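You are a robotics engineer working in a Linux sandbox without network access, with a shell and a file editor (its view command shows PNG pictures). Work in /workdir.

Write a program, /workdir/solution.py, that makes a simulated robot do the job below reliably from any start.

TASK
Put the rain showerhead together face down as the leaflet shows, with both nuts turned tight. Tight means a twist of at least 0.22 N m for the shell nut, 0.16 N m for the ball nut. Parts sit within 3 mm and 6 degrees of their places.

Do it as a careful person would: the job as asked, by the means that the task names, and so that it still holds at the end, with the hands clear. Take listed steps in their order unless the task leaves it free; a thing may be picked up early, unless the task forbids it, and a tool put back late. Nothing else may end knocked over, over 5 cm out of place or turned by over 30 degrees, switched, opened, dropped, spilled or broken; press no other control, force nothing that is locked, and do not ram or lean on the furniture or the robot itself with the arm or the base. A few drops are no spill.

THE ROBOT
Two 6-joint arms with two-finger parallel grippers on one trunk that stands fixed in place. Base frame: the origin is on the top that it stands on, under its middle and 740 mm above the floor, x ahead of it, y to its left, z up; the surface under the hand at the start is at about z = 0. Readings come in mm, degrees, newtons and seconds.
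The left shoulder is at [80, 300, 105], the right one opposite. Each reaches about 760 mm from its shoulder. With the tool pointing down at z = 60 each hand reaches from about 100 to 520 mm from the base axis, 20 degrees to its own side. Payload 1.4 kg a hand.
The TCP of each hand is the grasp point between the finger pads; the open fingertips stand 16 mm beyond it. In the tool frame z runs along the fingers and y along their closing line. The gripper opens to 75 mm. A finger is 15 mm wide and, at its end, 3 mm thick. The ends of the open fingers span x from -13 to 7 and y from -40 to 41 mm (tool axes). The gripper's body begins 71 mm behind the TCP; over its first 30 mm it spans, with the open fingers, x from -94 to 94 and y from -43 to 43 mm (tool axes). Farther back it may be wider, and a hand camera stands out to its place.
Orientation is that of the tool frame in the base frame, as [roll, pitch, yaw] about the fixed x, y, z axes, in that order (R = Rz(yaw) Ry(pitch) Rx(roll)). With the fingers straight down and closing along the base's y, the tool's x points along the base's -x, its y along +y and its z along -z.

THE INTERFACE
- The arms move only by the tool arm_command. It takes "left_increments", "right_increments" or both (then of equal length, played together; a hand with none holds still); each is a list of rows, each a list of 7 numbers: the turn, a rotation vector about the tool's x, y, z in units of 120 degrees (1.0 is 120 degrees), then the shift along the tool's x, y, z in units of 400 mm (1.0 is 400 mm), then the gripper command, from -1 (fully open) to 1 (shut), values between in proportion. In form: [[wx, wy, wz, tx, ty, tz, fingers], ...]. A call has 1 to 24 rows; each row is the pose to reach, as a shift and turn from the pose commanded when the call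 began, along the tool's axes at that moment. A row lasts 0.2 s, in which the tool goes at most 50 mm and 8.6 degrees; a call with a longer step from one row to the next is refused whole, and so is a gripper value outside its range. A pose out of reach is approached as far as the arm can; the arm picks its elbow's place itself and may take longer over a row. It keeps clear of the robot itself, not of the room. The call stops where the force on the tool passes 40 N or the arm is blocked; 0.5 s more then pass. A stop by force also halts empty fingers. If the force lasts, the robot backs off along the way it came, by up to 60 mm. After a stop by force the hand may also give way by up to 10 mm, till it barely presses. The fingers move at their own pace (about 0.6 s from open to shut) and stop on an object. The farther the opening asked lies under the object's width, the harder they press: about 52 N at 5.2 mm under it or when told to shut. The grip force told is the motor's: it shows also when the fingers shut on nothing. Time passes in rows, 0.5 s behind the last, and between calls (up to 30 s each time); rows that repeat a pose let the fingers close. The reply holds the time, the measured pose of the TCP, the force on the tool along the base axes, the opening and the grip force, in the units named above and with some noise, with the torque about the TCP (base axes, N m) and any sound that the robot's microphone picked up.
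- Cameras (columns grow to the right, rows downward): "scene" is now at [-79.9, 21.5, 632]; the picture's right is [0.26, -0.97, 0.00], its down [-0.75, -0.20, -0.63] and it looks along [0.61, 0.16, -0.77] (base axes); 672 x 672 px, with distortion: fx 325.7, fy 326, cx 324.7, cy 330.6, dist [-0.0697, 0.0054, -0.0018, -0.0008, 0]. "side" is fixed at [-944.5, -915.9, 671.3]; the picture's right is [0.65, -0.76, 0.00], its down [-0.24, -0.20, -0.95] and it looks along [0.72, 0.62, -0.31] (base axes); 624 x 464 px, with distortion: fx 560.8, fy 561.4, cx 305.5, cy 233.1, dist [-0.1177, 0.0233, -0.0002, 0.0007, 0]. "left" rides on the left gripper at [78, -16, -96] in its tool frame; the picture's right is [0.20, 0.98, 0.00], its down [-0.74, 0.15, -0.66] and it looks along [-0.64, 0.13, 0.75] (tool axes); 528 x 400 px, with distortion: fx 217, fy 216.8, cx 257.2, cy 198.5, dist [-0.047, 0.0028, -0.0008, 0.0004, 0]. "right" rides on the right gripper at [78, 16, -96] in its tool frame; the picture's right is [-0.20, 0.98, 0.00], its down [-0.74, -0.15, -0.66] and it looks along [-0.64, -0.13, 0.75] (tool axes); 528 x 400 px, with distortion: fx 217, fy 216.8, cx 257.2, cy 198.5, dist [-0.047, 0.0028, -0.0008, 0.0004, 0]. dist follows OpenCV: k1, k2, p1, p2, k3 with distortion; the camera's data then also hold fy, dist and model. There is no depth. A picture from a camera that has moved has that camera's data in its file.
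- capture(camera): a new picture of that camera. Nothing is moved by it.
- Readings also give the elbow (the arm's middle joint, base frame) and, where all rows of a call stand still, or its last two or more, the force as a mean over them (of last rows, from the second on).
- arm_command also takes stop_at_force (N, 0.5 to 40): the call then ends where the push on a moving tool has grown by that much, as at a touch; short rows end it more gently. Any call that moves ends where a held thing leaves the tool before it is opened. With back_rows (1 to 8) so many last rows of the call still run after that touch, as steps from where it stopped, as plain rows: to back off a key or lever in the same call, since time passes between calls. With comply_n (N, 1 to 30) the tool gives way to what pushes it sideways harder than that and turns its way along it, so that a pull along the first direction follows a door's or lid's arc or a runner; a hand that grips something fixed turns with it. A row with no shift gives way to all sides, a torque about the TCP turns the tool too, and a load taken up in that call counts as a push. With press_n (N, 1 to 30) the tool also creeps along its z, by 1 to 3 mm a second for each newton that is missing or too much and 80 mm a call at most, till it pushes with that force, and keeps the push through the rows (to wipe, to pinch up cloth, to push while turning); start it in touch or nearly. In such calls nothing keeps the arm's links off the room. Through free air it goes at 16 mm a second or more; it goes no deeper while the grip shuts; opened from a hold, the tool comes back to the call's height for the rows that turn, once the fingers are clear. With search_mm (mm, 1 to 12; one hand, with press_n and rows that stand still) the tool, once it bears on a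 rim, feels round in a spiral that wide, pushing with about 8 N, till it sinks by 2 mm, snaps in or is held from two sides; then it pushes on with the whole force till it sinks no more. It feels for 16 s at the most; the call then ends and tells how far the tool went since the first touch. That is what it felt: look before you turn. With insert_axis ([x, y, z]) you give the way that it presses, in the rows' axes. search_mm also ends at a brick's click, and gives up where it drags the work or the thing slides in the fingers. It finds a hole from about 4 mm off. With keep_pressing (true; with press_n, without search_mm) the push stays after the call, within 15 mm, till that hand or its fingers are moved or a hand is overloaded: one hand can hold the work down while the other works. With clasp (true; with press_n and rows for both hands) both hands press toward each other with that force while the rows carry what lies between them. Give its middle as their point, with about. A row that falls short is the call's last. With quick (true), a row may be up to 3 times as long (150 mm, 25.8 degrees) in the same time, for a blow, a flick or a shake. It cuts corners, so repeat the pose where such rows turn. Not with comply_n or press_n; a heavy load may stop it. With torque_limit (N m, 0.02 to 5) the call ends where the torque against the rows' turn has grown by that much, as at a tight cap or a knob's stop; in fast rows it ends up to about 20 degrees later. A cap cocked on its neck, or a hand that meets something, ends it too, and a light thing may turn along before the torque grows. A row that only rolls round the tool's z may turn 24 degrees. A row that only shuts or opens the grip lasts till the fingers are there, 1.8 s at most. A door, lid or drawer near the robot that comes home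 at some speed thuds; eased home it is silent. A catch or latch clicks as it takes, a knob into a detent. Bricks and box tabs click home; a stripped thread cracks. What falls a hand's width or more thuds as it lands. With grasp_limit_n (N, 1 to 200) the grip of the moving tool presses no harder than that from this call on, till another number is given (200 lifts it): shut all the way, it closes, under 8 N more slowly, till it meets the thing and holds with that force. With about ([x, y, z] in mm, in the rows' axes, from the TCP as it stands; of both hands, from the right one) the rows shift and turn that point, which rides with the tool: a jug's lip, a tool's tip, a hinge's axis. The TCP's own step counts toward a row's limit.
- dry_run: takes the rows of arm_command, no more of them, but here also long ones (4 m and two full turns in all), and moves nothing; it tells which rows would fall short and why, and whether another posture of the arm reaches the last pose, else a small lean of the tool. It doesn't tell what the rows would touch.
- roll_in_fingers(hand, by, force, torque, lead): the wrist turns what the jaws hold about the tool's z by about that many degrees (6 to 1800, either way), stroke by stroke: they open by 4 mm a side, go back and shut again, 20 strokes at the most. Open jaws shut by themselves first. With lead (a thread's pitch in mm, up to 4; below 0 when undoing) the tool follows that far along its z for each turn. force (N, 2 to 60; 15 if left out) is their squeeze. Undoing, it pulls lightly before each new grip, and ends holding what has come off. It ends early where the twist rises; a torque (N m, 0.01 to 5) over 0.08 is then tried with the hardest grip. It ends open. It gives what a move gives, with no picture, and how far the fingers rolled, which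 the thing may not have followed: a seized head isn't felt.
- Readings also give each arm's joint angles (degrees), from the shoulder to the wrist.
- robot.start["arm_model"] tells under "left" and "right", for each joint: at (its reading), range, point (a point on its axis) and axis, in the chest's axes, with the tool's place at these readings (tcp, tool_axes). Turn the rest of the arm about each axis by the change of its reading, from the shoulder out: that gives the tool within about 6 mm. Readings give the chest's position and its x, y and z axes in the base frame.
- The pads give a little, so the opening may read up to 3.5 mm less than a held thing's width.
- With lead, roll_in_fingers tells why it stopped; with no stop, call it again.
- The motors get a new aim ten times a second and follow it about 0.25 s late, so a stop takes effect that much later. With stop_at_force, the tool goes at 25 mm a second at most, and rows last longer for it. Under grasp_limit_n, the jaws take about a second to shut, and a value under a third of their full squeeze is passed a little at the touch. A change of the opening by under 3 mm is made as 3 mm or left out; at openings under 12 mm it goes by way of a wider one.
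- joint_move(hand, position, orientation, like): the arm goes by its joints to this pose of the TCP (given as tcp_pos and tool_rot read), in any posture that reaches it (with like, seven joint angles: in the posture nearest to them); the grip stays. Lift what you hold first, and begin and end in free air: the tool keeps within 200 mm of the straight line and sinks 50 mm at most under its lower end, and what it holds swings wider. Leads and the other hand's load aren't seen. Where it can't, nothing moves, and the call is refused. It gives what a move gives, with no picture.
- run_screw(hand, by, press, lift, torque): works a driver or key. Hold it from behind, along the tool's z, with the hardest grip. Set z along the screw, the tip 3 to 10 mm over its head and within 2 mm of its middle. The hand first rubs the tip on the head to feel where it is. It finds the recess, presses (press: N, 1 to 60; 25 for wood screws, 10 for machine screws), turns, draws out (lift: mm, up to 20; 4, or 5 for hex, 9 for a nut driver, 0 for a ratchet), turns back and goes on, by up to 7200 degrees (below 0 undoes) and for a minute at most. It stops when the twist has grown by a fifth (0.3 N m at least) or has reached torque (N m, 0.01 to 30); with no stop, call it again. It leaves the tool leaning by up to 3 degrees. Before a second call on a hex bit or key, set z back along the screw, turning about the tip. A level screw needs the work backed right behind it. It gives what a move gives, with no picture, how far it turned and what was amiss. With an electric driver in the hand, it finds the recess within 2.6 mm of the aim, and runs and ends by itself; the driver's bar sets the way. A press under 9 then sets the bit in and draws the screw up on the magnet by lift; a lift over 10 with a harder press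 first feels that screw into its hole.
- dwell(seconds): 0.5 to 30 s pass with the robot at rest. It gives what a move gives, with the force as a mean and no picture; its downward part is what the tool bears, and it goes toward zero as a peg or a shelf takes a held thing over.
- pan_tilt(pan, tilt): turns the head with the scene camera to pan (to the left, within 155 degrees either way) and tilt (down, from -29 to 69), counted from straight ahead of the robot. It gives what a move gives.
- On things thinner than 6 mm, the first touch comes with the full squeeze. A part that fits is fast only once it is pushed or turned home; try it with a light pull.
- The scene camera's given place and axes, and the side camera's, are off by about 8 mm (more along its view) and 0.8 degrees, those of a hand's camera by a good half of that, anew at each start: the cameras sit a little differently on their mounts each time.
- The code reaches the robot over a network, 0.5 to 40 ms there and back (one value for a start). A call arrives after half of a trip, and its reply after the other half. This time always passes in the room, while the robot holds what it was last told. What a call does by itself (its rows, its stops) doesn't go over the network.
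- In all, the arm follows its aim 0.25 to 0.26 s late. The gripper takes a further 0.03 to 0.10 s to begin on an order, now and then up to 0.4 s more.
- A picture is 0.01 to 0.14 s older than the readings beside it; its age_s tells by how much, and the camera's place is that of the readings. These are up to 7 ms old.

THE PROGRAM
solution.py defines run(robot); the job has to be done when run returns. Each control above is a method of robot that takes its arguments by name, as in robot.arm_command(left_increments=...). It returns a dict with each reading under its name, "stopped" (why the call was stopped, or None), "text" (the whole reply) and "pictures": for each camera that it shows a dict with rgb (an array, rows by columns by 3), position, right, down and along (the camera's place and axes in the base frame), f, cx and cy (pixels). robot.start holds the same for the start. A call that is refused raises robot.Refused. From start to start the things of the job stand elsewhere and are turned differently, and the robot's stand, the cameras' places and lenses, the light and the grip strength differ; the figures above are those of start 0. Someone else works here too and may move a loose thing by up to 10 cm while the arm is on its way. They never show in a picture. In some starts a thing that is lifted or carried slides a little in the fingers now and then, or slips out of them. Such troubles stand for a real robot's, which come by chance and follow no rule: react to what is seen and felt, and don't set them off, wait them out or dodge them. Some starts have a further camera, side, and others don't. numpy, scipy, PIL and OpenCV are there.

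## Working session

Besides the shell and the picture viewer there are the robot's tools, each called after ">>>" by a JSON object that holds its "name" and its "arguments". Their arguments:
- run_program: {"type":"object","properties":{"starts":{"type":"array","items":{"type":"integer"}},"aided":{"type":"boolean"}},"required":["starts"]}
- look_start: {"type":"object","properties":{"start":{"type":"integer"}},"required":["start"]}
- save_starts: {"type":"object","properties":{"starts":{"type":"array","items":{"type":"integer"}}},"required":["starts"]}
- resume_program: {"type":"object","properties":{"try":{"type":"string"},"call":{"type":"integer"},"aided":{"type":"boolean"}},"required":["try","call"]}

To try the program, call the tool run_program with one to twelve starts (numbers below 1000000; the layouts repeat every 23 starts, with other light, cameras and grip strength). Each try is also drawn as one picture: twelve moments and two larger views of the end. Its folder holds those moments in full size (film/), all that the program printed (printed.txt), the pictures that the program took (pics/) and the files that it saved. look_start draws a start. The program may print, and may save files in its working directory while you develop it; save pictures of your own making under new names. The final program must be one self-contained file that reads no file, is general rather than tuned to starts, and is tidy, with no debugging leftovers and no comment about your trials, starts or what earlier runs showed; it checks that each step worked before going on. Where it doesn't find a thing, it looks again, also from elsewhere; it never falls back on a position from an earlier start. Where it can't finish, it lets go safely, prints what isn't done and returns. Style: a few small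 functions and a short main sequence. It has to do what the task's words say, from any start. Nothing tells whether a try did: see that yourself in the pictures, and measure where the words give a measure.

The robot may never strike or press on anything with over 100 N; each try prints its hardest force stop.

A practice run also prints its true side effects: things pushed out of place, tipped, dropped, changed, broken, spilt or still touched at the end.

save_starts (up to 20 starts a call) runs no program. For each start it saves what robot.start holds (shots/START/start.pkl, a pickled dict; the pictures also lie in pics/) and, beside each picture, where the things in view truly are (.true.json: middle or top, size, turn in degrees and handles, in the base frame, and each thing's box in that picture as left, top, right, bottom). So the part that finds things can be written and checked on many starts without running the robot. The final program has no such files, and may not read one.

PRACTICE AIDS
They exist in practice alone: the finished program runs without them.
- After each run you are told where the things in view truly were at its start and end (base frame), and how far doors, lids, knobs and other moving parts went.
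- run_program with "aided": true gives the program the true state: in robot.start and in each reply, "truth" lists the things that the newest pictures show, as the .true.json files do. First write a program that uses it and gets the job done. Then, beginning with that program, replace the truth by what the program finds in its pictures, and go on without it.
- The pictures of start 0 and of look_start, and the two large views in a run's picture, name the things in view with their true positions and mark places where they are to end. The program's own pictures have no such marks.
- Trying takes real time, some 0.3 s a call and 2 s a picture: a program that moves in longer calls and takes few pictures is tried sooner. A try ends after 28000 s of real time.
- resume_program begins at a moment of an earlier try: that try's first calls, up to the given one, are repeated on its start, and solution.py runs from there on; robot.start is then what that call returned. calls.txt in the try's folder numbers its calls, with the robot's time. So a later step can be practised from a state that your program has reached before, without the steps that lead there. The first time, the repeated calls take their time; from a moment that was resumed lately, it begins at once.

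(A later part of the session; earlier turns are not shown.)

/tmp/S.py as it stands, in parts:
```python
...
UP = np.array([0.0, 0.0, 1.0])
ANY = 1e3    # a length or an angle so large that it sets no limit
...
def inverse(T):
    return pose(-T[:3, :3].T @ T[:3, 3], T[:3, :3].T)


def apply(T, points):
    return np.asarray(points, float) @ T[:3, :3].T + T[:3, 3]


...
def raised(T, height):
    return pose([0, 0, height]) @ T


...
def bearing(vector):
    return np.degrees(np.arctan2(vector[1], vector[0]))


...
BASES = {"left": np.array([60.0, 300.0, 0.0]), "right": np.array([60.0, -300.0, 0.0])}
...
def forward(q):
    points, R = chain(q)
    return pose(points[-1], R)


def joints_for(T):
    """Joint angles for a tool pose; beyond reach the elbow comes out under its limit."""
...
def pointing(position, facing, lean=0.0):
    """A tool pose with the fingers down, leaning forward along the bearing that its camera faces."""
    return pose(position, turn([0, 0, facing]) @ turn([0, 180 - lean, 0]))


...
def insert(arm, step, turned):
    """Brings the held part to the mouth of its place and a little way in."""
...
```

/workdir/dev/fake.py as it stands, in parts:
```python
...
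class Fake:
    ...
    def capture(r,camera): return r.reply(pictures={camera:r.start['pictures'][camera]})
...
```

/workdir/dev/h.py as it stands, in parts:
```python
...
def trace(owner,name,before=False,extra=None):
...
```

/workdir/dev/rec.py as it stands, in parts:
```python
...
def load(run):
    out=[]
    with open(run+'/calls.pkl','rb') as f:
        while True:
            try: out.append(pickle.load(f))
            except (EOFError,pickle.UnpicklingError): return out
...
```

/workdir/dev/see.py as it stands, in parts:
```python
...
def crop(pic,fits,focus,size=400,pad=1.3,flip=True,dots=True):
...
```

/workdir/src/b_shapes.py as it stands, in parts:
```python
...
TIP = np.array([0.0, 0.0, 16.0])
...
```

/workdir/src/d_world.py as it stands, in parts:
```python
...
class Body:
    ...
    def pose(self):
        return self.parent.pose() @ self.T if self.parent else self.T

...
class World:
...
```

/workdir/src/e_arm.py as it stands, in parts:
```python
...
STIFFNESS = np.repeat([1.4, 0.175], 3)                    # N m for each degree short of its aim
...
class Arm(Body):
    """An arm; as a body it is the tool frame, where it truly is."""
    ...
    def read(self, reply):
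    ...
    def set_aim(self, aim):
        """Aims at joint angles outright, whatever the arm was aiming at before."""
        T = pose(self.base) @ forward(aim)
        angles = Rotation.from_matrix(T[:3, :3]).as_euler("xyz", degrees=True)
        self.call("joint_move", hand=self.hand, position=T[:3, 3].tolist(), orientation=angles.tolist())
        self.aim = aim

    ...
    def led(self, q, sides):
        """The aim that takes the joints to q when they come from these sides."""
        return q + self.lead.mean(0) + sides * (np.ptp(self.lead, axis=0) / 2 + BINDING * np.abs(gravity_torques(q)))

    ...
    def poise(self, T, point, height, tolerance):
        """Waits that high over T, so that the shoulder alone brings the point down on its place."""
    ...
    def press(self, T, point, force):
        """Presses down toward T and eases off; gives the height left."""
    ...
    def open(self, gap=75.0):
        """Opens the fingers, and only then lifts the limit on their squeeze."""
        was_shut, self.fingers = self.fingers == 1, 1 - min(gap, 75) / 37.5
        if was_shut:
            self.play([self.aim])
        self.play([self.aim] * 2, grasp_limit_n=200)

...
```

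```bash
cd /workdir
grep -n pan_tilt runs/065_start155/calls.txt | cut -d: -f2 | tr '\n' ';'; echo; ls runs/065_start155/pics | grep scene.png | tr '\n' ' '; echo; ls dev bak | tr '\n' ' '; echo; cat dev/T; cat dev/presses.py | head -40; ls runs/063_start130 | head -20
```

```text
13 13.0 s pan_tilt;15 17.6 s pan_tilt;17 19.9 s pan_tilt;41 48.8 s pan_tilt;417 448.2 s pan_tilt;419 449.4 s pan_tilt;421 454.6 s pan_tilt;423 463.5 s pan_tilt;589 618.7 s pan_tilt;924 1039.4 s pan_tilt;
000_scene.png 016_scene.png 018_scene.png 020_scene.png 048_scene.png 458_scene.png 460_scene.png 462_scene.png 464_scene.png 635_scene.png 979_scene.png 
bak: src_041 src_044 src_045 src_046 src_047 src_048 src_050 src_051 src_052 src_053 src_054 src_056 src_057 src_058 src_059 src_063 src_064  dev: T __pycache__ backdrops.pkl base.py bd.py bd2.py bias.py bias2.py both.py build.py cal1.py cal2.py cal3.py cal4.py cal_0.pkl cal_1.pkl cal_10.pkl cal_22.pkl cal_3.pkl cal_5.pkl cal_8.pkl ck.txt closes.py collect.py crops.py d1.py d2.py d3.py dips.py dn.py dots.py drift.py drops.py ed.py elb.py ex2.py ex3.py exd.py exv.py fake.py fine.py fip.py fip2.py fip3.py fr2.py fr3.py frp.py full.py geo.py grips.pkl h.py jetr.py jets.py jetx.py jneg.py jr.py kin.py last.sh lays.py lead.py lie.py lie2.py lie3.py lie4.py lim.py lims.py lk.py miss.py mix.py mot.py mounts.py moved.py mv.py neg.py obs.py ov.py plan.py plan2.py plot.py presses.py probe.pkl probe2.pkl probe2.py probe3.pkl probe3.py probe4.py pulse.npy r71.py raw.py rec.py refeed.py refeed2.py regains.py replay.py see.py selfc.py sink.py slips.py slips2.py sm.py spin.py sq.py sq2.py sq3.py strikes.py sv.py tex.py tilt.py tops.py tops2.py torq.py v1.py weak.pkl weak.py ws.py x1.py x2.py x3.py x4.py x5.py 
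#!/bin/bash
# T RUN a b [width]
awk -v a=$2 -v b=$3 '$1>=a && $1<=b' /workdir/runs/$(echo $1 | sed 's/_/_start/')/trace.txt | grep -v "END\|${X:-poise}" | sed 's/ = None//; s/  */ /g; s/\[ /[/g' | cut -c1-${4:-200}; echo
import sys,re,glob,collections
R=collections.defaultdict(list)
for f in sorted(sum([glob.glob(f'/workdir/runs/{a}_*/trace.txt') for a in sys.argv[1:]],[])):
    cur=None
    for l in open(f):
        if '>slide_home' in l: cur=[]; R[l.split()[-2]].append(cur)
        elif re.search(r'>\w|!',l): cur=None
        elif cur is not None and ' press ' in l:
            m=re.search(r'true \[.* (\d+)\] y\S+ t(\d+)',l); cur.append(f"{float(l.split('=')[1].split()[0]):.1f}"+(f'@{m.group(1)}' if m else ''))
for k,v in R.items():
    print(k,len(v),collections.Counter(map(len,v)),' | '.join(' '.join(c) for c in v if len(c)>1 or 'jet' in k)[:900])
S.py
calls.pkl
calls.txt
ck_0.pkl
ck_130.pkl
ck_169.pkl
ck_217.pkl
ck_277.pkl
ck_310.pkl
ck_351.pkl
ck_394.pkl
ck_433.pkl
ck_488.pkl
ck_530.pkl
ck_682.pkl
ck_727.pkl
ck_785.pkl
ck_824.pkl
ck_970.pkl
dump_732.pkl
```

```bash
cd /workdir; sed -n 1,215p src/e_arm.py
```

```text
from d_world import *

# -------------------------------------------------------------------- arms

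FRICTION = np.array([0.4, 0.38, 0.55, 0.75, 0.6, 0.6])    # how far a joint trails its aim
BINDING = np.array([0, 0.08, 0.08, 0.5, 0.5, 0.5])        # and how much farther for each N m
STIFFNESS = np.repeat([1.4, 0.175], 3)                    # N m for each degree short of its aim
OFFSET = np.array([0, 0.7, 1.0, 3.5, 2.0, 4.0])           # how far its zero may be out
SAG = np.array([0, 0.04, 0.04, 0.35, 0.7, 0.3])           # how far it gives for each N m
BACKLASH = np.array([0.11, 0.04, 0, 0.05, 0.09, 0.09])
WANDER = np.array([0.08, 0.06, 0.06, 0.1, 0.1, 0.1])      # what these leave unexplained
WRIST_DRAG = 0.26                                         # N m that a pressing hand may lose in rolling
FIXTURES = [(0, 0, 50, 700)] + [(x, y, 72, 150) for x, y, _ in BASES.values()]    # x, y, radius, height


def camera_pose(data):
    U, _, V = np.linalg.svd(np.array([data["right"], data["down"], data["along"]], float).T)
    return pose(data["position"], U @ V)


def eased(*stops, pace=1.0):
    """A path through sets of joint angles that slows down gently at each."""
    path = []
    for start, end in zip(stops, stops[1:]):
        distance, angle = norm(difference(forward(start), forward(end)).reshape(2, 3))
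        count = int(max(distance / 40, np.abs(end - start).max() / 9, angle / 10) / pace) + 2 * (end is not start)
        path += [start + (end - start) * (1 - np.cos(np.pi * (k + 1) / count)) / 2 for k in range(count)]
    return path or [stops[-1]]


def above(T, height):
    """A pose, as counted from the arm's foot, raised by that height; near the shoulder it also moves outward."""
    outward = (norm(T[:2, 3]) < 185) / 4 + (norm(T[:2, 3]) < 115) / 2
    return pose(height * (UP + heading(bearing(T[:3, 3])) * outward)) @ T


class Arm(Body):
    """An arm; as a body it is the tool frame, where it truly is."""

    def __init__(self, world, robot, hand):
        self.robot, self.hand, self.base = robot, hand, BASES[hand]
        self.inward = -np.sign(self.base[1])
        foot = Body(world, pose(self.base, turn([0.15, -0.9, 0])), np.zeros(6))
        super().__init__(world, np.eye(4), np.zeros(24), foot)
        self.doubt(1)
        self.errors = np.array([np.zeros(6), SAG, -BACKLASH, np.zeros(6)])
        self.lead, self.least_kick = np.array([-FRICTION, FRICTION]), np.array([[1.3, 1.1]] * 2)
        self.q = self.aim = self.angles(robot.start)
        self.side, self.fingers, self.load = np.zeros(6), -1.0, None
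        self.read(robot.start)
        mount = inverse(pose(self.base) @ forward(self.q)) @ camera_pose(robot.start["pictures"][hand])
        self.camera = Body(world, mount, [3.5, 3.5, 7, 0.35, 0.35, 0.35], self)

    def doubt(self, share):
        """Allows for that share of the errors that such an arm may have."""
        self.parent.loosen(share * np.array([12, 8, 5, 0.3, 0.4, 0.7]))
        self.loosen(share * np.r_[OFFSET, SAG / 2 + 0.02, [0.04] * 6, WANDER])

    def angles(self, reply):
        R = Rotation.from_euler("xyz", reply[self.hand + "_tool_rot"], degrees=True).as_matrix()
        return joints_for(pose(reply[self.hand + "_tcp_pos"] - self.base, R))

    def read(self, reply):
        q = self.angles(reply)
        kept = 0.95 * np.exp(-np.abs(q - self.q) / 15)
        scale = np.ones(len(self.world.spread))
        scale[self.slot][-6:] = kept
        self.world.spread *= np.outer(scale, scale)
        self.errors[3] *= kept
        self.loosen(np.r_[np.zeros(18), WANDER * np.sqrt(1 - kept ** 2)])
        self.side, self.q = self.causes(q)[2], q
        self.gap, self.squeeze = reply[self.hand + "_finger_gap"], reply[self.hand + "_gripper_force"]
        self.adjust(np.zeros(24))

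    def causes(self, q):
        return np.array([np.ones(6), gravity_torques(q), np.clip(self.side + (q - self.q) / 0.2, -1, 1), np.ones(6)])

    def true_angles(self, q):
        return q + np.sum(self.errors * self.causes(q), axis=0)

    def adjust(self, change):
        self.errors += change.reshape(4, 6)
        self.T = forward(self.true_angles(self.q))
        return np.eye(24)

    def freedom(self):
        q = self.true_angles(self.q)
        J = np.array([difference(self.T, forward(q + step)) for step in np.eye(6) * 0.01]).T * 100
        return np.hstack([J * cause for cause in self.causes(self.q)])

    def pose_at(self, q):
        return self.parent.T @ forward(self.true_angles(q))

    def joints_to(self, T):
        wanted = joints_for(inverse(self.parent.T) @ T)
        q = wanted - (self.true_angles(self.q) - self.q)
        return q + wanted - self.true_angles(q)

    def look(self, *parts):
        """Takes a picture and learns from the parts; gives those that were found."""
        self.picture = Picture(self.robot.capture(camera=self.hand)["pictures"][self.hand])
        return self.world.observe(self.picture, self.camera, parts)

    def regain_bearings(self, parts, proof):
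        """Looks farther afield for parts that the newest picture misses. If one shows plainly, the arm is out."""
        world, spread = self.world, self.world.spread.copy()
        self.doubt(0.5)
        for part in parts:
            found = world.match(self.picture, self.camera, part)
            if plainness(found) > proof and len(found.marks) > 90:
                return world.learn(part, self.camera, found.T, found.information, found.tug)
        world.spread = spread

    def links(self):
        joints = np.vstack([np.zeros(3), chain(self.q)[0][:4]]) + self.base
        joints = np.vstack([joints, apply(self.pose(), [(-44, 0, -105), (70, 0, -120)])])
        centres = np.linspace(joints[:-1], joints[1:], 8).reshape(-1, 3)
        return Balls(np.c_[centres, np.tile([55, 48, 48, 42, 42, 25], 8)])

    def room(self, q, gap=None, ignore=()):
        """The least distance from the hand at q, and what it holds, to anything else."""
        balls = gripper_balls(self.gap if gap is None else gap, self.inward)
        if self.load:
            rim = apply(self.load.T, circle(self.load.shape.radius * 0.9, 0)[::2, :3])
            balls = np.vstack([balls, np.c_[rim, np.zeros(len(rim))], np.r_[self.load.T[:3, 3], 0]])
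        centres, radii = apply(self.pose_at(q), balls[:, :3]), balls[:, 3]
        posts = FIXTURES[:1]
        for part in self.world.parts:
            if part.known and part not in ignore and not part.hangs_from(self):
                x, y, z = part.position()
                posts += [(x, y, radius, z + height) for radius, height in part.shape.tiers]
        for other in self.world.arms:
            if other is not self and other not in ignore:
                theirs = gripper_balls(other.gap, other.inward)
                places = apply(other.pose(), theirs[:, :3])
                posts += [(x, y, radius + 60, 500) for (x, y, _), radius in zip(places, theirs[:, 3])]
        posts = np.array(posts)
        beside, over = norm(centres[:, None, :2] - posts[:, :2]) - posts[:, 2], centres[:, 2:] - posts[:, 3]
        shoulder, elbow = chain(q)[0][:2]
        limbs = apply(self.parent.T, [UP * 30, UP * 70, *np.linspace(shoulder, elbow, 8)])
        to_limbs = (norm(centres[:, None] - limbs).min(1) - 45 - radii)[radii > 0]
        to_table = centres[:, 2] + 25 * (balls[:, 2] > -40)
        to_backdrop = self.world.before_backdrop(centres) + centres[:, 2] / 4
        return min(to_limbs.min(), np.min([np.maximum(beside, over).min(1), to_table, to_backdrop] - radii))

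    def clears_body(self, path):
        """Whether the robot lets the hand take a path, also somewhat nearer to its own foot or to the mast."""
        poses = [forward(path[round(k)]) for k in np.linspace(0, len(path) - 1, 25)[1:]]
        for post in (np.zeros(3), -self.base):
            ways = np.array([(post - T[:3, 3]) * [1, 1, 0] for T in poses])
            if norm(ways).min() < 220:
                nearer = [joints_for(pose(min(2 * k, 9) * unit(ways[k])) @ T) for k, T in enumerate(poses)]
                if "robot's body" in self.robot.dry_run(**self.rows(nearer))["text"]:
                    return False
        return True

    def rows(self, aims):
        steps = np.array([difference(forward(self.aim), forward(q)) for q in aims])
        rows = np.c_[steps[:, 3:] / 120, steps[:, :3] / 400, [self.fingers] * len(aims)]
        return {self.hand + "_increments": rows.tolist()}

    def call(self, control, **arguments):
        try:
            reply = getattr(self.robot, control)(**arguments)
        except self.robot.Refused as refusal:
            self.aim = self.q
            raise Trouble(f"the {self.hand} arm refused: {refusal}") from refusal
        for arm in self.world.arms:
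            arm.read(reply)
        return reply

    def set_aim(self, aim):
        """Aims at joint angles outright, whatever the arm was aiming at before."""
        T = pose(self.base) @ forward(aim)
        angles = Rotation.from_matrix(T[:3, :3]).as_euler("xyz", degrees=True)
        self.call("joint_move", hand=self.hand, position=T[:3, 3].tolist(), orientation=angles.tolist())
        self.aim = aim

    def play(self, aims, **options):
        aims = np.clip(aims, JOINT_LOW, JOINT_HIGH)
        for chunk in np.array_split(aims, (len(aims) + 23) // 24):
            reply = self.call("arm_command", **self.rows(chunk), **options)
            self.aim = chunk[-1]
            if reply["stopped"] or "out of reach" in reply["text"]:
                self.set_aim(self.q)
                raise Trouble(f"the {self.hand} arm stopped: {reply['stopped'] or 'out of reach'}")

    def led(self, q, sides):
        """The aim that takes the joints to q when they come from these sides."""
        return q + self.lead.mean(0) + sides * (np.ptp(self.lead, axis=0) / 2 + BINDING * np.abs(gravity_torques(q)))

    def follow(self, path, free=True):
        """Goes through joint angles, leading each joint by its friction; in free air that is learnt anew."""
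        path = np.vstack([self.q, path])
        steps = np.diff(path, axis=0)
        sides = np.sign(steps) * (np.ptp(path, axis=0) > 0.25)
        aims = [self.led(path[0], 0.6 * sides[0]), *map(self.led, path[1:], sides)]
        self.play(aims + aims[-1:], quick=True)
        if free:
            self.check_arrival(path[-1])
            self.learn_friction(self.q - path[-min(len(path), 5)])

    def check_arrival(self, goal):
        if np.any(np.abs(self.q - goal) > np.repeat([1.3, 2.5], 3)):
            self.set_aim(self.aim)
        if np.any(norm(difference(forward(self.q), forward(goal)).reshape(2, 3)) > [32, 7]):
            self.set_aim(self.q)
            raise Trouble(f"something is in the way of the {self.hand} arm")

    def learn_friction(self, moved):
        """Takes in how far the joints, which last moved that much, trail their aim."""
        trail = self.aim - self.q - np.outer([-1, 1], BINDING * np.abs(gravity_torques(self.q)))
        back, forth = self.lead + 0.3 * (trail - self.lead) * [moved < -0.3, moved > 0.3]
        self.lead = np.clip([np.minimum(back, trail[0] + 0.2), np.maximum(forth, trail[1] - 0.2)], -2, 2)
```

```bash
cd /workdir/dev; cat raw.py | head -30; grep -n -A12 ">push_seal" ../runs/063_start130/trace.txt | cut -c1-220 | head -20; ls -d ../runs/05*/calls.pkl ../runs/06*/calls.pkl | wc -l; sed -n 236,313p ../src/e_arm.py
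```

```text
"raw.py RUN_S a b hand [part name]: readings and truth per call"
import sys; sys.path.insert(0,'/workdir/dev')
from rec import load
a,b=map(int,sys.argv[2:4]); h=dict(l='left',r='right')[sys.argv[4]]; name=' '.join(sys.argv[5:])
for e in load('/workdir/runs/'+sys.argv[1].replace('_','_start')):
    if a<=e['n']<=b and e['name'] in('arm_command','joint_move'):
        d=e['data']; r=d['reply']; A=d['args']
        if h+'_increments' in A or A.get('hand')==h:
            print(e['n'],len(A.get(h+'_increments',[])),r['clock'],r[h+'_tcp_pos'],'F',r[h+'_wrist_force'],'gap',r[h+'_finger_gap'],r[h+'_gripper_force'],*[([int(c) for c in t['centre']],t['tilt']) for t in r.get('truth') or [] if name and name in t['name'] and abs(t['centre'][0]-r[h+'_tcp_pos'][0])+abs(t['centre'][1]-r[h+'_tcp_pos'][1])<(60 if name=='pad' else 999)])
500: 471  507  >push_seal stem_seal stem_seal
501- 473  513   travel L [249.3 316.6 140. ] = None [2] [-1.   0.  -1.7]
502- 474  515   travel R [228.6  -1.2 111. ] = None [1] [ 2.  -1.5  1.5]
503- 476  518    travel L [283.  245.6 134.9] = None [2] [ 0.1 -0.   1.1]
504- 476  518   watch L 76 = None [2] [-28.2 318.4 159. ]
505- 478  518   look R faplat:0.78/2
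506- 478  518   look L faplat:0.64/5
507- 478  518   look R nopad:0.82/2/c0.7 nopad:0.78/5 nopad:0.83/0 nopad:0.86/5 nopad:0.65/1 spdisc:0.84/7
508- 478  518   look L nopad:0.91/1/c0.7 nopad:0.78/2/c0.7 nopad:0.59/0/c0.6 nopad:0.82/0/c0.6 nopad:0.68/0 spdisc:0.81/1
509- 481  522   poise R [228.1  -0.5  98.3] [ 0.  0. 16.] 5 0.50 = None [3] [ 3.3 -0.4  0.3]
510- 484  528   press R [228.1  -0.5  50. ] [ 0.  0. 16.] 22 = -2.37 [2] [-1.3 -0.9  0.8] 
511- 485  530   >inspect R stem_seal stem_seal
512- 488  531    look R faplat:0.68/1
103
        ways = np.arange(norm(T[:2, 3]) - reach, 45, -20)
        nearer = [joints_for(pose(-heading(bearing(T[:3, 3])) * way) @ T) for way in ways]
        return next((each for each in nearer if each[2] < 145), q)

    def routes(self, goal, height):
        """The stops on the way to the goal, to swing round at that height: drawn in, or in either end's posture."""
        hanging = self.position()[2] - self.load.position()[2] if self.load else TIP[2]
        start, end = (self.lifted(q, height + hanging) for q in (self.q, goal))
        swings = [[self.drawn_in(q, reach) for q in (start, end)] for reach in (345, 290)]
        swings += [[np.r_[start[0], end[1:]]], [np.r_[end[0], start[1:]]]]
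        direct = [[]] * bool(height == 0 or abs(end[0] - start[0]) < 12)
        return [[self.q, start, *stops, end, goal] for stops in direct + swings * (height > 0)]

    def travel(self, T):
        """Goes to T over or round whatever is in the way."""
        goal, best, most = self.joints_to(T), None, -ANY
        needed = min(18, self.room(self.q) - 2, self.room(goal) - 2)
        heights = (0, 52, 75, 100, 125, 150, 175)[int(norm((T - self.pose())[:2, 3]) > 50):]
        for stops in (stops for height in heights for stops in self.routes(goal, height)):
            path = eased(*stops, pace=0.5)
            room = min(needed, *map(self.room, path))
            if room > most and not self.clears_body(path):
                room -= 100
            if room > most:
                best, most = stops, room
            if room == needed:
                break
        self.follow(eased(*best, pace=0.6 if self.load else 1))

    def wrist_correction(self, T, point):
        """The turns of shoulder, wrist pitch and wrist yaw that take a point of the tool to where T has it."""
        here = apply(self.pose(), point)
        q = self.true_angles(self.q)
        J = np.array([apply(self.parent.T @ forward(q + 0.1 * np.eye(6)[j]), point) - here for j in (1, 3, 4)]).T * 10
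        turns = np.linalg.solve(J, apply(T, point) - here)
        return turns, turns * norm(J.T)

    def poise(self, T, point, height, tolerance):
        """Waits that high over T, so that the shoulder alone brings the point down on its place."""
        for attempt in range(14):
            turns, misses = self.wrist_correction(T, point)
            goal = self.pose_at(self.joints_to(T) - [0, height * turns[0] / misses[0], 0, 0, 0, 0])
            askew = np.abs(difference(self.pose(), goal)[3:]).max()
            if misses[0] < 2 or attempt < 4 and (askew > 1.5 or abs(misses[0] - height) > 3 or norm(misses[1:]) > 5):
                self.straight(goal)
            elif np.abs(misses[1:]).max() > tolerance:
                self.nudge(np.clip(turns[1:], -0.8, 0.8) * (np.abs(misses[1:]) > 0.7 * tolerance))
            else:
                break

    def nudge(self, turns):
        """Pitches and yaws the wrist a little. A joint can't creep, so it gets a short kick."""
        start, still, sides = self.pose(), self.led(self.q, 0), np.sign(turns)
        which = (sides > 0).astype(int), [0, 1]
        kick = np.r_[0, 0, 0, sides * self.least_kick[which] + 2.3 * turns, 0]
        self.play([still, still + kick, still], quick=True)
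        short = (turns + self.wrist_correction(start, TIP)[0][1:]) * sides
        self.least_kick[which] = np.clip(self.least_kick[which] + np.clip(1.5 * short, -0.3, 0.3), 0.5, 2.5)

    def height_over(self, T, point):
        return (apply(self.pose(), point) - apply(T, point))[2]

    def dip(self, T, point, beyond=0.0):
        """Lowers the shoulder till the point is as low as T has it, or beyond; gives the height left."""
        angle = max(self.wrist_correction(raised(T, -beyond), point)[0][0], 0.26)
        self.follow([self.q + [0, angle * share, 0, 0, 0, 0] for share in (0.4, 0.75, 1)], free=not beyond)
        return self.height_over(T, point)

    def rise(self, height):
        """Goes up till the TCP is about that high, in a straight line as far as it can."""
        for lift in np.arange(height - self.position()[2], 3, -5):
            T = pose(self.base) @ above(pose(-self.base) @ self.pose(), lift)
            if spare_travel(self.joints_to(T)) > 0:
                self.straight(T)
                break
        if self.position()[2] < height - 25:
            self.follow(eased(self.q, self.lifted(self.q, height)))
```

```bash
cd /workdir; awk '$1>555 && $1<592' runs/065_start155/calls.txt | tr '\n' ';' | cut -c1-1500; python - <<'E'
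from PIL import Image, ImageDraw
import glob,os
fs=sorted(glob.glob("runs/065_start155/pics/*.png"),key=lambda f:int(os.path.basename(f).split("_")[0]))
fs=[f for f in fs if 585<int(os.path.basename(f).split("_")[0])<648 and 'scene' not in f][-8:]
o=Image.new("RGB",(1600,480))
for i,f in enumerate(fs):
    m=Image.open(f).convert("RGB").crop((0,0,400,240) if 'left' in f else (100,0,500,240))
    ImageDraw.Draw(m).text((4,225),os.path.basename(f),fill="yellow"); o.paste(m,((i%4)*400,(i//4)*240))
o.save("/tmp/seal155.png")
E
```

```text
556 577.0 s arm_command;557 578.1 s arm_command;558 579.2 s arm_command;559 580.3 s arm_command;560 581.4 s arm_command;561 582.6 s arm_command;562 584.1 s arm_command;563 584.1 s capture;564 584.1 s capture;565 585.7 s arm_command;566 586.6 s arm_command;567 588.2 s arm_command;568 588.2 s capture;569 588.2 s capture;570 591.4 s dry_run;571 593.9 s arm_command;572 596.0 s arm_command;573 596.2 s dry_run;574 598.7 s arm_command;575 598.7 s capture;576 598.7 s capture;577 600.3 s arm_command;578 603.7 s arm_command;579 605.4 s arm_command;580 606.1 s joint_move;581 607.0 s arm_command;582 607.0 s dry_run;583 609.5 s arm_command;584 610.3 s joint_move;585 611.4 s arm_command;586 614.3 s arm_command;587 614.3 s dry_run;588 617.3 s arm_command;589 618.7 s pan_tilt;590 618.7 s capture;591 618.9 s dry_run;
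```

View /tmp/seal155.png

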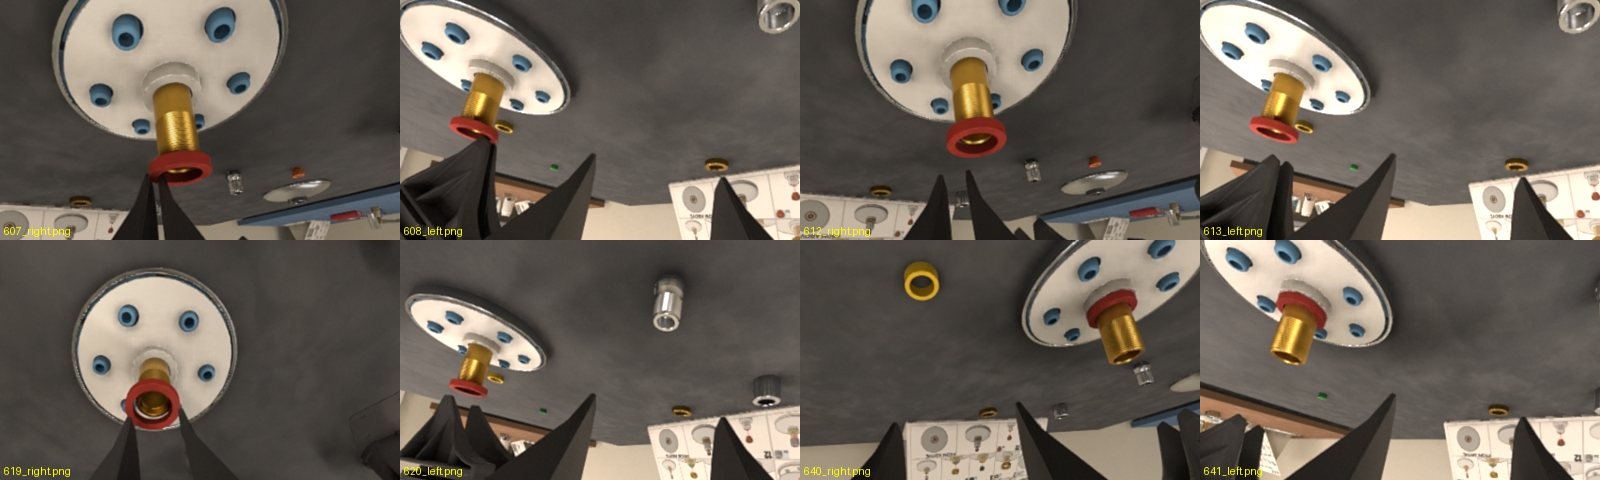

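```bash
cd /workdir/dev; cat rec.py | head -20; cat > pushes.py <<'E'
"pushes.py RUN...: the seal push per start: TCP height, force and true seal height after each call"
import sys,re,glob; sys.path.insert(0,'/workdir/dev')
from rec import load
for f in sorted(sum([glob.glob(f'/workdir/runs/{a}_*/trace.txt') for a in sys.argv[1:]],[])):
    L=open(f).read().split('\n'); spans=[]
    for i,l in enumerate(L):
        if '>push_seal' in l:
            a=b=None
            for m in L[i+1:]:
                if ' poise ' in m and a is None: a=int(m.split()[0])
                if '>inspect' in m or '!' in m or '>recover' in m: b=int(m.split()[0]); break
            if a: spans.append((a,b))
    if not spans: continue
    E=list(load(f[:-10]))
    for a,b in spans:
        out=[]
        for e in E:
            if a<=e['n']<=b and e['name']=='arm_command':
                d=e['data']; r=d['reply']; A=d['args']; h='left' if 'left_increments' in A else 'right'
                n=len(A[h+'_increments'])
                if n>3 and e['n']>a:
                    t=[t for t in r.get('truth') or [] if 'seal' in t['name']]
                    out.append(f"{n}r z{r[h+'_tcp_pos'][2]:.0f} F{r[h+'_wrist_force'][2]:.0f}"+(f" s{t[0]['centre'][2]:.0f}" if t else '')+(' STOP' if r['stopped'] else ''))
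        print(f.split('/')[3].replace('start',''),h[0],' | '.join(out))
E
python pushes.py 056 057 058 059 063 2>&1 | cut -c1-130 | head -70
```

```text
"""dev only: wraps the robot and logs every call"""
import pickle, time
class Rec:
    def __init__(s,robot):
        s._r=robot; s.start=robot.start; s.Refused=robot.Refused; s.n=0; s.truth=robot.start.get('truth')
        s.f=open('calls.pkl','wb'); s.t0=time.time(); s.note('start',s._slim(robot.start))
    def _slim(s,r):
        d={k:v for k,v in r.items() if k!='pictures'}
        d['pictures']={c:{k:v for k,v in p.items() if k!='rgb'} for c,p in r.get('pictures',{}).items()}
        return d
    def note(s,tag,data):
        pickle.dump(dict(n=s.n,name=tag,data=data,t=time.time()-s.t0),s.f); s.f.flush()
    def __getattr__(s,name):
        fn=getattr(s._r,name)
        def call(**kw):
            s.n+=1
            r=fn(**kw)
            if r.get('truth') is not None: s.truth=r['truth']
            s.note(name,dict(args=kw,reply=s._slim(r)))
            for p in r.get('pictures',{}).values(): p['n']=s.n
056_89 r 14r z68 F12 s47 | 6r z51 F20 s30
056_90 r 14r z66 F8 s42 | 6r z52 F19 s30
056_91 r 14r z80 F17 s59 | 6r z51 F19 s30
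056_92 r 14r z77 F16 s55 | 6r z51 F20 s30
056_93 r 14r z79 F17 s56 | 6r z52 F20 s30
056_94 r 14r z79 F17 s59 | 6r z50 F20 s30
056_95 r 14r z65 F10 s44 | 6r z49 F21 s30
056_96 r 14r z66 F12 s46 | 6r z49 F20 s30
056_97 r 14r z72 F14 s49 | 6r z52 F20 s30
056_98 r 14r z62 F9 s39 | 6r z52 F20 s30
056_99 l 14r z68 F11 s44 | 6r z54 F20 s30
057_100 r 14r z73 F13 s51 | 6r z51 F18 s30
057_101 r 14r z71 F13 s50 | 6r z50 F20 s30
057_102 l 14r z77 F16 s56 | 6r z51 F20 s30
057_103 r 14r z84 F21 s64 | 6r z78 F34 s64 | 4r z86 F-1 s64 | 10r z61 F10 s40 | 6r z49 F28 s30
057_104 l 14r z75 F15 s55 | 6r z50 F20 s30
057_105 l 14r z67 F9 s43 | 6r z52 F21 s30
057_106 l 14r z75 F15 s54 | 6r z51 F21 s30
057_107 r 14r z62 F8 s41 | 6r z50 F21 s30
057_108 r 14r z71 F13 s48 | 6r z51 F20 s30
057_109 r 15r z76 F16 s57 | 6r z49 F19 s30
057_94 r 14r z75 F16 s55 | 6r z50 F20 s30
058_105 l 14r z67 F10 s43 | 6r z52 F18 s30
058_110 l 14r z68 F11 s47 | 6r z50 F19 s30
058_111 l 14r z64 F10 s44 | 6r z49 F19 s30
058_112 r 15r z76 F16 s56 | 6r z52 F3 s30 STOP
058_112 r 4r z53 F-2 s30 | 6r z51 F20 s30
058_113 r 14r z68 F11 s44 | 6r z52 F21 s30
058_114 r 14r z74 F14 s52 | 6r z51 F19 s30
058_115 r 14r z71 F13 s49 | 6r z52 F20 s30
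058_116 r 14r z71 F12 s49 | 6r z52 F20 s30
058_117 r 14r z72 F14 s52 | 6r z50 F20 s30
058_118 r 14r z73 F15 s53 | 6r z49 F19 s30
058_119 r 14r z63 F9 s43 | 6r z49 F19 s30
059_115 r 14r z70 F13 s48 | 6r z51 F19 s30
059_120 r 14r z66 F10 s43 | 6r z52 F20 s30
059_121 r 14r z67 F9 s44 | 6r z52 F19 s30
059_122 l 14r z68 F9 s43 | 6r z54 F21 s30
059_123 r 14r z66 F10 s44 | 6r z51 F19 s30
059_124 l 14r z70 F13 s50 | 6r z49 F20 s30
059_125 l 14r z66 F10 s44 | 6r z50 F20 s30
059_126 r 14r z66 F10 s45 | 6r z50 F20 s30
059_127 l 14r z67 F11 s47 | 6r z50 F19 s30
059_128 l 14r z69 F12 s46 | 6r z52 F18 s30
059_129 l 14r z75 F15 s54 | 6r z51 F20 s30
063_130 r 14r z75 F16 s55 | 6r z50 F20 s30
063_131 r 14r z70 F13 s47 | 6r z51 F20 s30
063_132 r 14r z78 F18 s59 | 6r z49 F19 s30
063_133 l 14r z62 F8 s41 | 6r z50 F19 s30
063_134 l 14r z75 F17 s55 | 6r z49 F19 s30
063_135 r 14r z68 F11 s47 | 6r z50 F20 s30
063_136 r 14r z72 F13 s49 | 6r z52 F21 s30
063_137 r 14r z71 F13 s49 | 6r z51 F19 s30
063_138 r 14r z77 F17 s55 | 6r z51 F19 s30
063_139 r 14r z76 F15 s54 | 6r z52 F21 s30
063_140 r 14r z64 F9 s43 | 6r z49 F19 s30
```

```bash
cd /workdir; cp solution.py bak/solution_064.py; cat > solution.py <<'E'
def run(robot):
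    r = robot.start
    print(r["right_tcp_pos"], r["right_tool_rot"], r["right_wrist_force"], r["right_moment"], r["right_finger_gap"], r["right_gripper_force"])
    for cam in ("right", "left"):
        r = robot.capture(camera=cam)
    for t in r.get("truth") or []:
        if "seal" in t["name"] or "face" in t["name"]:
            print(t["name"], t["centre"], t["tilt"])
    raise SystemExit
E
```

```text
(no output)
```

>>> {"name": "resume_program", "arguments": {"try": "065_start155", "call": 578, "aided": true}}

```text
start 155: the program ran to its end; ended at 604 s after 2 calls; force stops 0; side effects: rain seal is still touched; picture: runs/066_start155/film.png
truly, at the start (base frame, mm): face plate middle [396.0, 81.0, 38.0], turned -76.0 degrees; nozzle pad middle [386.0, -61.0, 10.0], turned -138.0 degrees; nozzle pad middle [199.0, -148.0, 10.0], turned -81.0 degrees; nozzle pad middle [516.0, -52.0, 10.0], turned 120.0 degrees; nozzle pad middle [375.0, 274.0, 10.0], turned 3.0 degrees; nozzle pad middle [212.0, 7.0, 10.0], turned -19.0 degrees; nozzle pad middle [422.0, -166.0, 10.0], turned -167.0 degrees; jet ring middle [518.0, 185.0, 4.0], turned 90.0 degrees; spreader disc middle [168.0, 170.0, 7.0], turned -167.0 degrees; stem seal middle [612.0, -318.0, 4.0], turned 89.0 degrees; back shell middle [275.0, 507.0, 17.0], turned 169.0 degrees; flow limiter middle [426.0, -295.0, 6.0], turned -57.0 degrees; ball seat middle [277.0, -159.0, 5.0], turned -63.0 degrees; ball joint middle [304.0, 237.0, 20.0], turned -53.0 degrees; inlet strainer middle [228.0, 332.0, 8.0], turned -21.0 degrees; shell nut middle [557.0, 84.0, 5.0], turned -38.0 degrees
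truly, at the end (base frame, mm): face plate middle [229.0, -3.0, 38.0], turned -104.0 degrees; nozzle pad middle [180.0, -15.0, 13.0], turned -164.0 degrees; nozzle pad middle [216.0, -51.0, 13.0], turned -104.0 degrees; nozzle pad middle [194.0, 32.0, 13.0], turned 136.0 degrees; nozzle pad middle [241.0, 46.0, 13.0], turned 76.0 degrees; nozzle pad middle [276.0, 10.0, 13.0], turned 16.0 degrees; nozzle pad middle [264.0, -38.0, 13.0], turned -44.0 degrees; jet ring middle [229.0, -3.0, 7.0], turned 10.0 degrees; spreader disc middle [228.0, -3.0, 19.0], turned 134.0 degrees; stem seal middle [229.0, -3.0, 64.0], turned 148.0 degrees; back shell middle [275.0, 507.0, 17.0], turned 169.0 degrees; flow limiter middle [426.0, -295.0, 6.0], turned -57.0 degrees; ball seat middle [277.0, -159.0, 5.0], turned -63.0 degrees; ball joint middle [304.0, 237.0, 20.0], turned -53.0 degrees; inlet strainer middle [228.0, 332.0, 8.0], turned -21.0 degrees; shell nut middle [557.0, 84.0, 5.0], turned -38.0 degrees
[225.0, 2.2, 83.0] [179.6, 3.5, -118.6] [1.6, 2.5, 23.2] [-0.25, -0.05, 0.05] 29.5 0.4
face plate [229.0, -3.0, 38.0] 0
stem seal [229.0, -3.0, 64.0] 1
```

>>> {"name": "resume_program", "arguments": {"try": "064_start142", "call": 599, "aided": true}}

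```text
start 142: the program ran to its end; ended at 683 s after 2 calls; force stops 0; side effects: rain seal is still touched; picture: runs/067_start142/film.png
truly, at the start (base frame, mm): face plate middle [378.0, 56.0, 38.0], turned -92.0 degrees; nozzle pad middle [266.0, 92.0, 10.0], turned -1.0 degrees; nozzle pad middle [372.0, -393.0, 10.0], turned -66.0 degrees; nozzle pad middle [425.0, -88.0, 10.0], turned -120.0 degrees; nozzle pad middle [179.0, -238.0, 10.0], turned -173.0 degrees; nozzle pad middle [362.0, -273.0, 10.0], turned 62.0 degrees; nozzle pad middle [480.0, -326.0, 10.0], turned -55.0 degrees; jet ring middle [535.0, -23.0, 4.0], turned -158.0 degrees; spreader disc middle [155.0, 131.0, 7.0], turned -96.0 degrees; stem seal middle [246.0, -29.0, 4.0], turned -4.0 degrees; back shell middle [456.0, 376.0, 17.0], turned -90.0 degrees; flow limiter middle [232.0, -166.0, 6.0], turned 14.0 degrees; ball seat middle [563.0, -318.0, 5.0], turned -154.0 degrees; ball joint middle [292.0, 533.0, 20.0], turned -106.0 degrees; inlet strainer middle [344.0, 531.0, 8.0], turned 51.0 degrees; shell nut middle [510.0, 228.0, 5.0], turned -4.0 degrees
truly, at the end (base frame, mm): face plate middle [230.0, -1.0, 38.0], turned -115.0 degrees; nozzle pad middle [279.0, 5.0, 13.0], turned 6.0 degrees; nozzle pad middle [180.0, -6.0, 13.0], turned -175.0 degrees; nozzle pad middle [208.0, -46.0, 13.0], turned -116.0 degrees; nozzle pad middle [258.0, -42.0, 13.0], turned -55.0 degrees; nozzle pad middle [249.0, 45.0, 13.0], turned 65.0 degrees; nozzle pad middle [201.0, 39.0, 13.0], turned 125.0 degrees; jet ring middle [230.0, -1.0, 7.0], turned 168.0 degrees; spreader disc middle [229.0, -1.0, 19.0], turned -115.0 degrees; stem seal middle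 [229.0, -2.0, 74.0], turned 9.0 degrees; back shell middle [456.0, 376.0, 17.0], turned -90.0 degrees; flow limiter middle [232.0, -166.0, 6.0], turned 14.0 degrees; ball seat middle [563.0, -318.0, 5.0], turned -154.0 degrees; ball joint middle [292.0, 533.0, 20.0], turned -106.0 degrees; inlet strainer middle [344.0, 531.0, 8.0], turned 51.0 degrees; shell nut middle [510.0, 228.0, 5.0], turned -4.0 degrees
[227.0, -7.0, 92.3] [178.3, 2.4, -119.2] [0.8, 0.4, 27.2] [0.13, -0.06, -0.01] 28.8 0.4
face plate [230.0, -1.0, 38.0] 0
stem seal [229.0, -2.0, 74.0] 18
```

```bash
cd /workdir; cp bak/solution_064.py solution.py
cat dev/full.py | cut -c1-200; cat dev/build.py | cut -c1-200; grep -n "seal" src/b_shapes.py src/g_handling.py | cut -c1-200; cat dev/ed.py | head -20
```

```text
"whole job with tracing; dev/ck.txt names a checkpoint to go on from"
from h import *
S=module()
def run(robot):
    r=hook(S,robot); ck=open('/workdir/dev/ck.txt').read().strip(); co=S.carry_out; t0=time.time()
    def c(w,step):
        G.w=w; checkpoint(w,step.name); return co(w,step)
    S.carry_out=c
    try:
        if ck:
            ck,*n=ck.split(); w=restore('/workdir/runs/'+ck)
            for step in S.STEPS[len(w.done):][:int(n[0]) if n else 99]:
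                if not c(w,step): break
        else: S.run(r)
        r.pan_tilt(pan=0,tilt=60); r.capture(camera='scene')
    except Exception: say(traceback.format_exc())
    for p in G.w.parts[1:] if hasattr(G,'w') else []: say('END',p,p in G.w.done,rel(p))
    say('TIME real',time.time()-t0,'cpu',time.process_time())
"writes the self-contained solution.py; with 'full' the traced one"
import sys,re
sys.path.insert(0,'/workdir/dev')
if sys.argv[1:]: text=f"import sys; sys.path.insert(0,'/workdir/dev')\nfrom {sys.argv[1]} import run\n"
else:
    from h import source
    text=source()
open('/workdir/solution.py','w').write(text)
src/b_shapes.py:191:    "stem seal": ring(13.5, 18.9, 0.7, 7.6, "red"),
src/g_handling.py:10:    "spreader disc": Grip(39.7, 5.5, 30), "stem seal": Grip(7, 3.9, 10, 10, 15.4), "back shell": Grip(42, 25, 40),
def sub(f,a,b):
    f='/workdir/'+f; s=open(f).read(); assert s.count(a)==1,(f,a,s.count(a)); open(f,'w').write(s.replace(a,b))
def between(f,a,b,new):
    "replaces from the start of a up to the start of b (or the end)"
    f='/workdir/'+f; s=open(f).read(); i=s.index(a); j=s.index(b,i+1) if b else len(s); open(f,'w').write(s[:i]+new+s[j:])
```

```bash
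cd /workdir/src; python - <<'E'
from h_assembly import *
base=BASES["right"]
for h in (84,60,34):
    c=np.array([230,0,0.]); T=pointing(c+UP*h,bearing(c-base))@pose(-TIP)
    q=joints_for(pose(-base)@T)
    P=lambda q: apply(forward(q),TIP)
    J=np.array([P(q+s)-P(q) for s in np.eye(6)]).T
    dq=-np.degrees(J[2])/1000/STIFFNESS
    print(h,q.round(1),(dq*20).round(2),(T[:3,:3].T@(P(q+dq*20)-P(q))).round(1))
E
cd ../dev; python - <<'E'
import sys,glob,numpy as np
from rec import load
G=[]
for f in sorted(glob.glob('/workdir/runs/0[56][3789]_*/trace.txt')):
    L=open(f).read().split('\n')
    for i,l in enumerate(L):
        if '>push_seal' in l:
            a=next((int(m.split()[0]) for m in L[i:] if ' poise ' in m),None)
            for e in load(f[:-10]):
                if e['n']==a and e['name']=='arm_command':
                    A=e['data']['args']; h='left' if 'left_increments' in A else 'right'; G.append(e['data']['reply'][h+'_finger_gap'])
            break
print(np.sort(G))
E
```

```text
84 [60.5 26.2 77.9 75.9  0.  -0. ] [-0.    4.64  2.94 -5.28 -0.18 -0.  ] [-6.1  0.6 41.5]
60 [60.5 26.5 82.9 70.6  0.  -0. ] [-0.    4.63  2.92 -5.28 -0.18 -0.  ] [-3.1  0.6 41.1]
34 [60.5 27.4 87.6 65.   0.  -0. ] [-0.    4.63  2.87 -5.28 -0.18 -0.  ] [-0.1  0.6 40.5]
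[28.5 28.6 28.6 28.6 28.6 28.6 28.6 28.6 28.6 28.6 28.7 28.7 28.7 28.8
 28.9 28.9 29.  29.  29.1 29.1 29.2 29.2 29.2 29.2 29.2 29.2 29.2 29.2
 29.2 29.2 29.2 29.2 29.2 29.3 29.3 29.3 29.3 29.3 29.3 29.4 29.4 29.4
 29.4 29.4 29.4 29.4 29.4 29.4 29.4 29.4 29.5]
```

```bash
cd /workdir/dev; cat > xs.py <<'E'
"seal push trial from a poised hand; dev/xs.txt: gap, shift along the closing line"
import sys; sys.path.insert(0,'/workdir/src')
from h_assembly import *
def run(robot):
    gap,off=map(float,open('/workdir/dev/xs.txt').read().split())
    class R:
        start=robot.capture(camera='right')
        def __getattr__(s,n):
            f=getattr(robot,n)
            if n=='Refused': return f
            def g(**k):
                s.last=f(**k); return s.last
            return g
    r=R(); w=World(); arm=Arm(w,r,'right'); w.arms=[arm]
    arm.fingers=1-29/37.5; T0=arm.pose()@pose([0,off,0])
    arm.set_aim(arm.led(arm.q,0))
    if gap!=29: arm.open(24); arm.open(gap)
    if off: arm.poise(raised(T0,-5),TIP,5,0.3)
    print('gap',arm.gap,'moved',(inverse(T0)@arm.pose()@pose(TIP))[:3,3].round(1))
    at=lambda h: raised(T0,h-87)
    height=87; out=[]
    try:
        for force in (6,12,18):
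            before=ANY
            while height<before-3:
                height,before=height-8+arm.press(at(height-8),TIP,force),height
                t=[t for t in r.last.get('truth') or [] if 'seal' in t['name']]
                out.append(f"F{force} h{height:.0f} g{arm.gap}"+(f" s{t[0]['centre'][2]:.0f}/{t[0]['tilt']}" if t else ''))
    except Trouble as e: out.append(str(e))
    print(' | '.join(out))
    robot.capture(camera='right'); robot.capture(camera='left')
E
echo "31 0" > xs.txt; python build.py xs; cat ../solution.py
```

```text
import sys; sys.path.insert(0,'/workdir/dev')
from xs import run
```

>>> {"name": "resume_program", "arguments": {"try": "064_start142", "call": 598, "aided": true}}

```text
start 142: the program crashed; ended at 679 s after 1 calls; force stops 0; side effects: none; picture: runs/068_start142/film.png
truly, at the start (base frame, mm): face plate middle [378.0, 56.0, 38.0], turned -92.0 degrees; nozzle pad middle [266.0, 92.0, 10.0], turned -1.0 degrees; nozzle pad middle [372.0, -393.0, 10.0], turned -66.0 degrees; nozzle pad middle [425.0, -88.0, 10.0], turned -120.0 degrees; nozzle pad middle [179.0, -238.0, 10.0], turned -173.0 degrees; nozzle pad middle [362.0, -273.0, 10.0], turned 62.0 degrees; nozzle pad middle [480.0, -326.0, 10.0], turned -55.0 degrees; jet ring middle [535.0, -23.0, 4.0], turned -158.0 degrees; spreader disc middle [155.0, 131.0, 7.0], turned -96.0 degrees; stem seal middle [246.0, -29.0, 4.0], turned -4.0 degrees; back shell middle [456.0, 376.0, 17.0], turned -90.0 degrees; flow limiter middle [232.0, -166.0, 6.0], turned 14.0 degrees; ball seat middle [563.0, -318.0, 5.0], turned -154.0 degrees; ball joint middle [292.0, 533.0, 20.0], turned -106.0 degrees; inlet strainer middle [344.0, 531.0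, 8.0], turned 51.0 degrees; shell nut middle [510.0, 228.0, 5.0], turned -4.0 degrees
truly, at the end (base frame, mm): face plate middle [230.0, -1.0, 38.0], turned -115.0 degrees; nozzle pad middle [279.0, 5.0, 13.0], turned 6.0 degrees; nozzle pad middle [180.0, -6.0, 13.0], turned -175.0 degrees; nozzle pad middle [208.0, -46.0, 13.0], turned -116.0 degrees; nozzle pad middle [258.0, -42.0, 13.0], turned -55.0 degrees; nozzle pad middle [249.0, 45.0, 13.0], turned 65.0 degrees; nozzle pad middle [201.0, 39.0, 13.0], turned 125.0 degrees; jet ring middle [230.0, -1.0, 7.0], turned 168.0 degrees; spreader disc middle [229.0, -1.0, 19.0], turned -115.0 degrees; stem seal middle [229.0, -2.0, 79.0], turned 11.0 degrees; back shell middle [456.0, 376.0, 17.0], turned -90.0 degrees; flow limiter middle [232.0, -166.0, 6.0], turned 14.0 degrees; ball seat middle [563.0, -318.0, 5.0], turned -154.0 degrees; ball joint middle [292.0, 533.0, 20.0], turned -106.0 degrees; inlet strainer middle [344.0, 531.0, 8.0], turned 51.0 degrees; shell nut middle [510.0, 228.0, 5.0], turned -4.0 degrees
Traceback (most recent call last):
  File "/workdir/dev/xs.py", line 14, in run
    r=R(); w=World(); arm=Arm(w,r,'right'); w.arms=[arm]
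                          ~~~^^^^^^^^^^^^^
  File "/workdir/src/e_arm.py", line 48, in __init__
    self.q = self.aim = self.angles(robot.start)
                        ~~~~~~~~~~~^^^^^^^^^^^^^
  File "/workdir/src/e_arm.py", line 60, in angles
    R = Rotation.from_euler("xyz", reply[self.hand + "_tool_rot"], degrees=True).as_matrix()
                                   ~~~~~^^^^^^^^^^^^^^^^^^^^^^^^^
KeyError: 'right_tool_rot'
```

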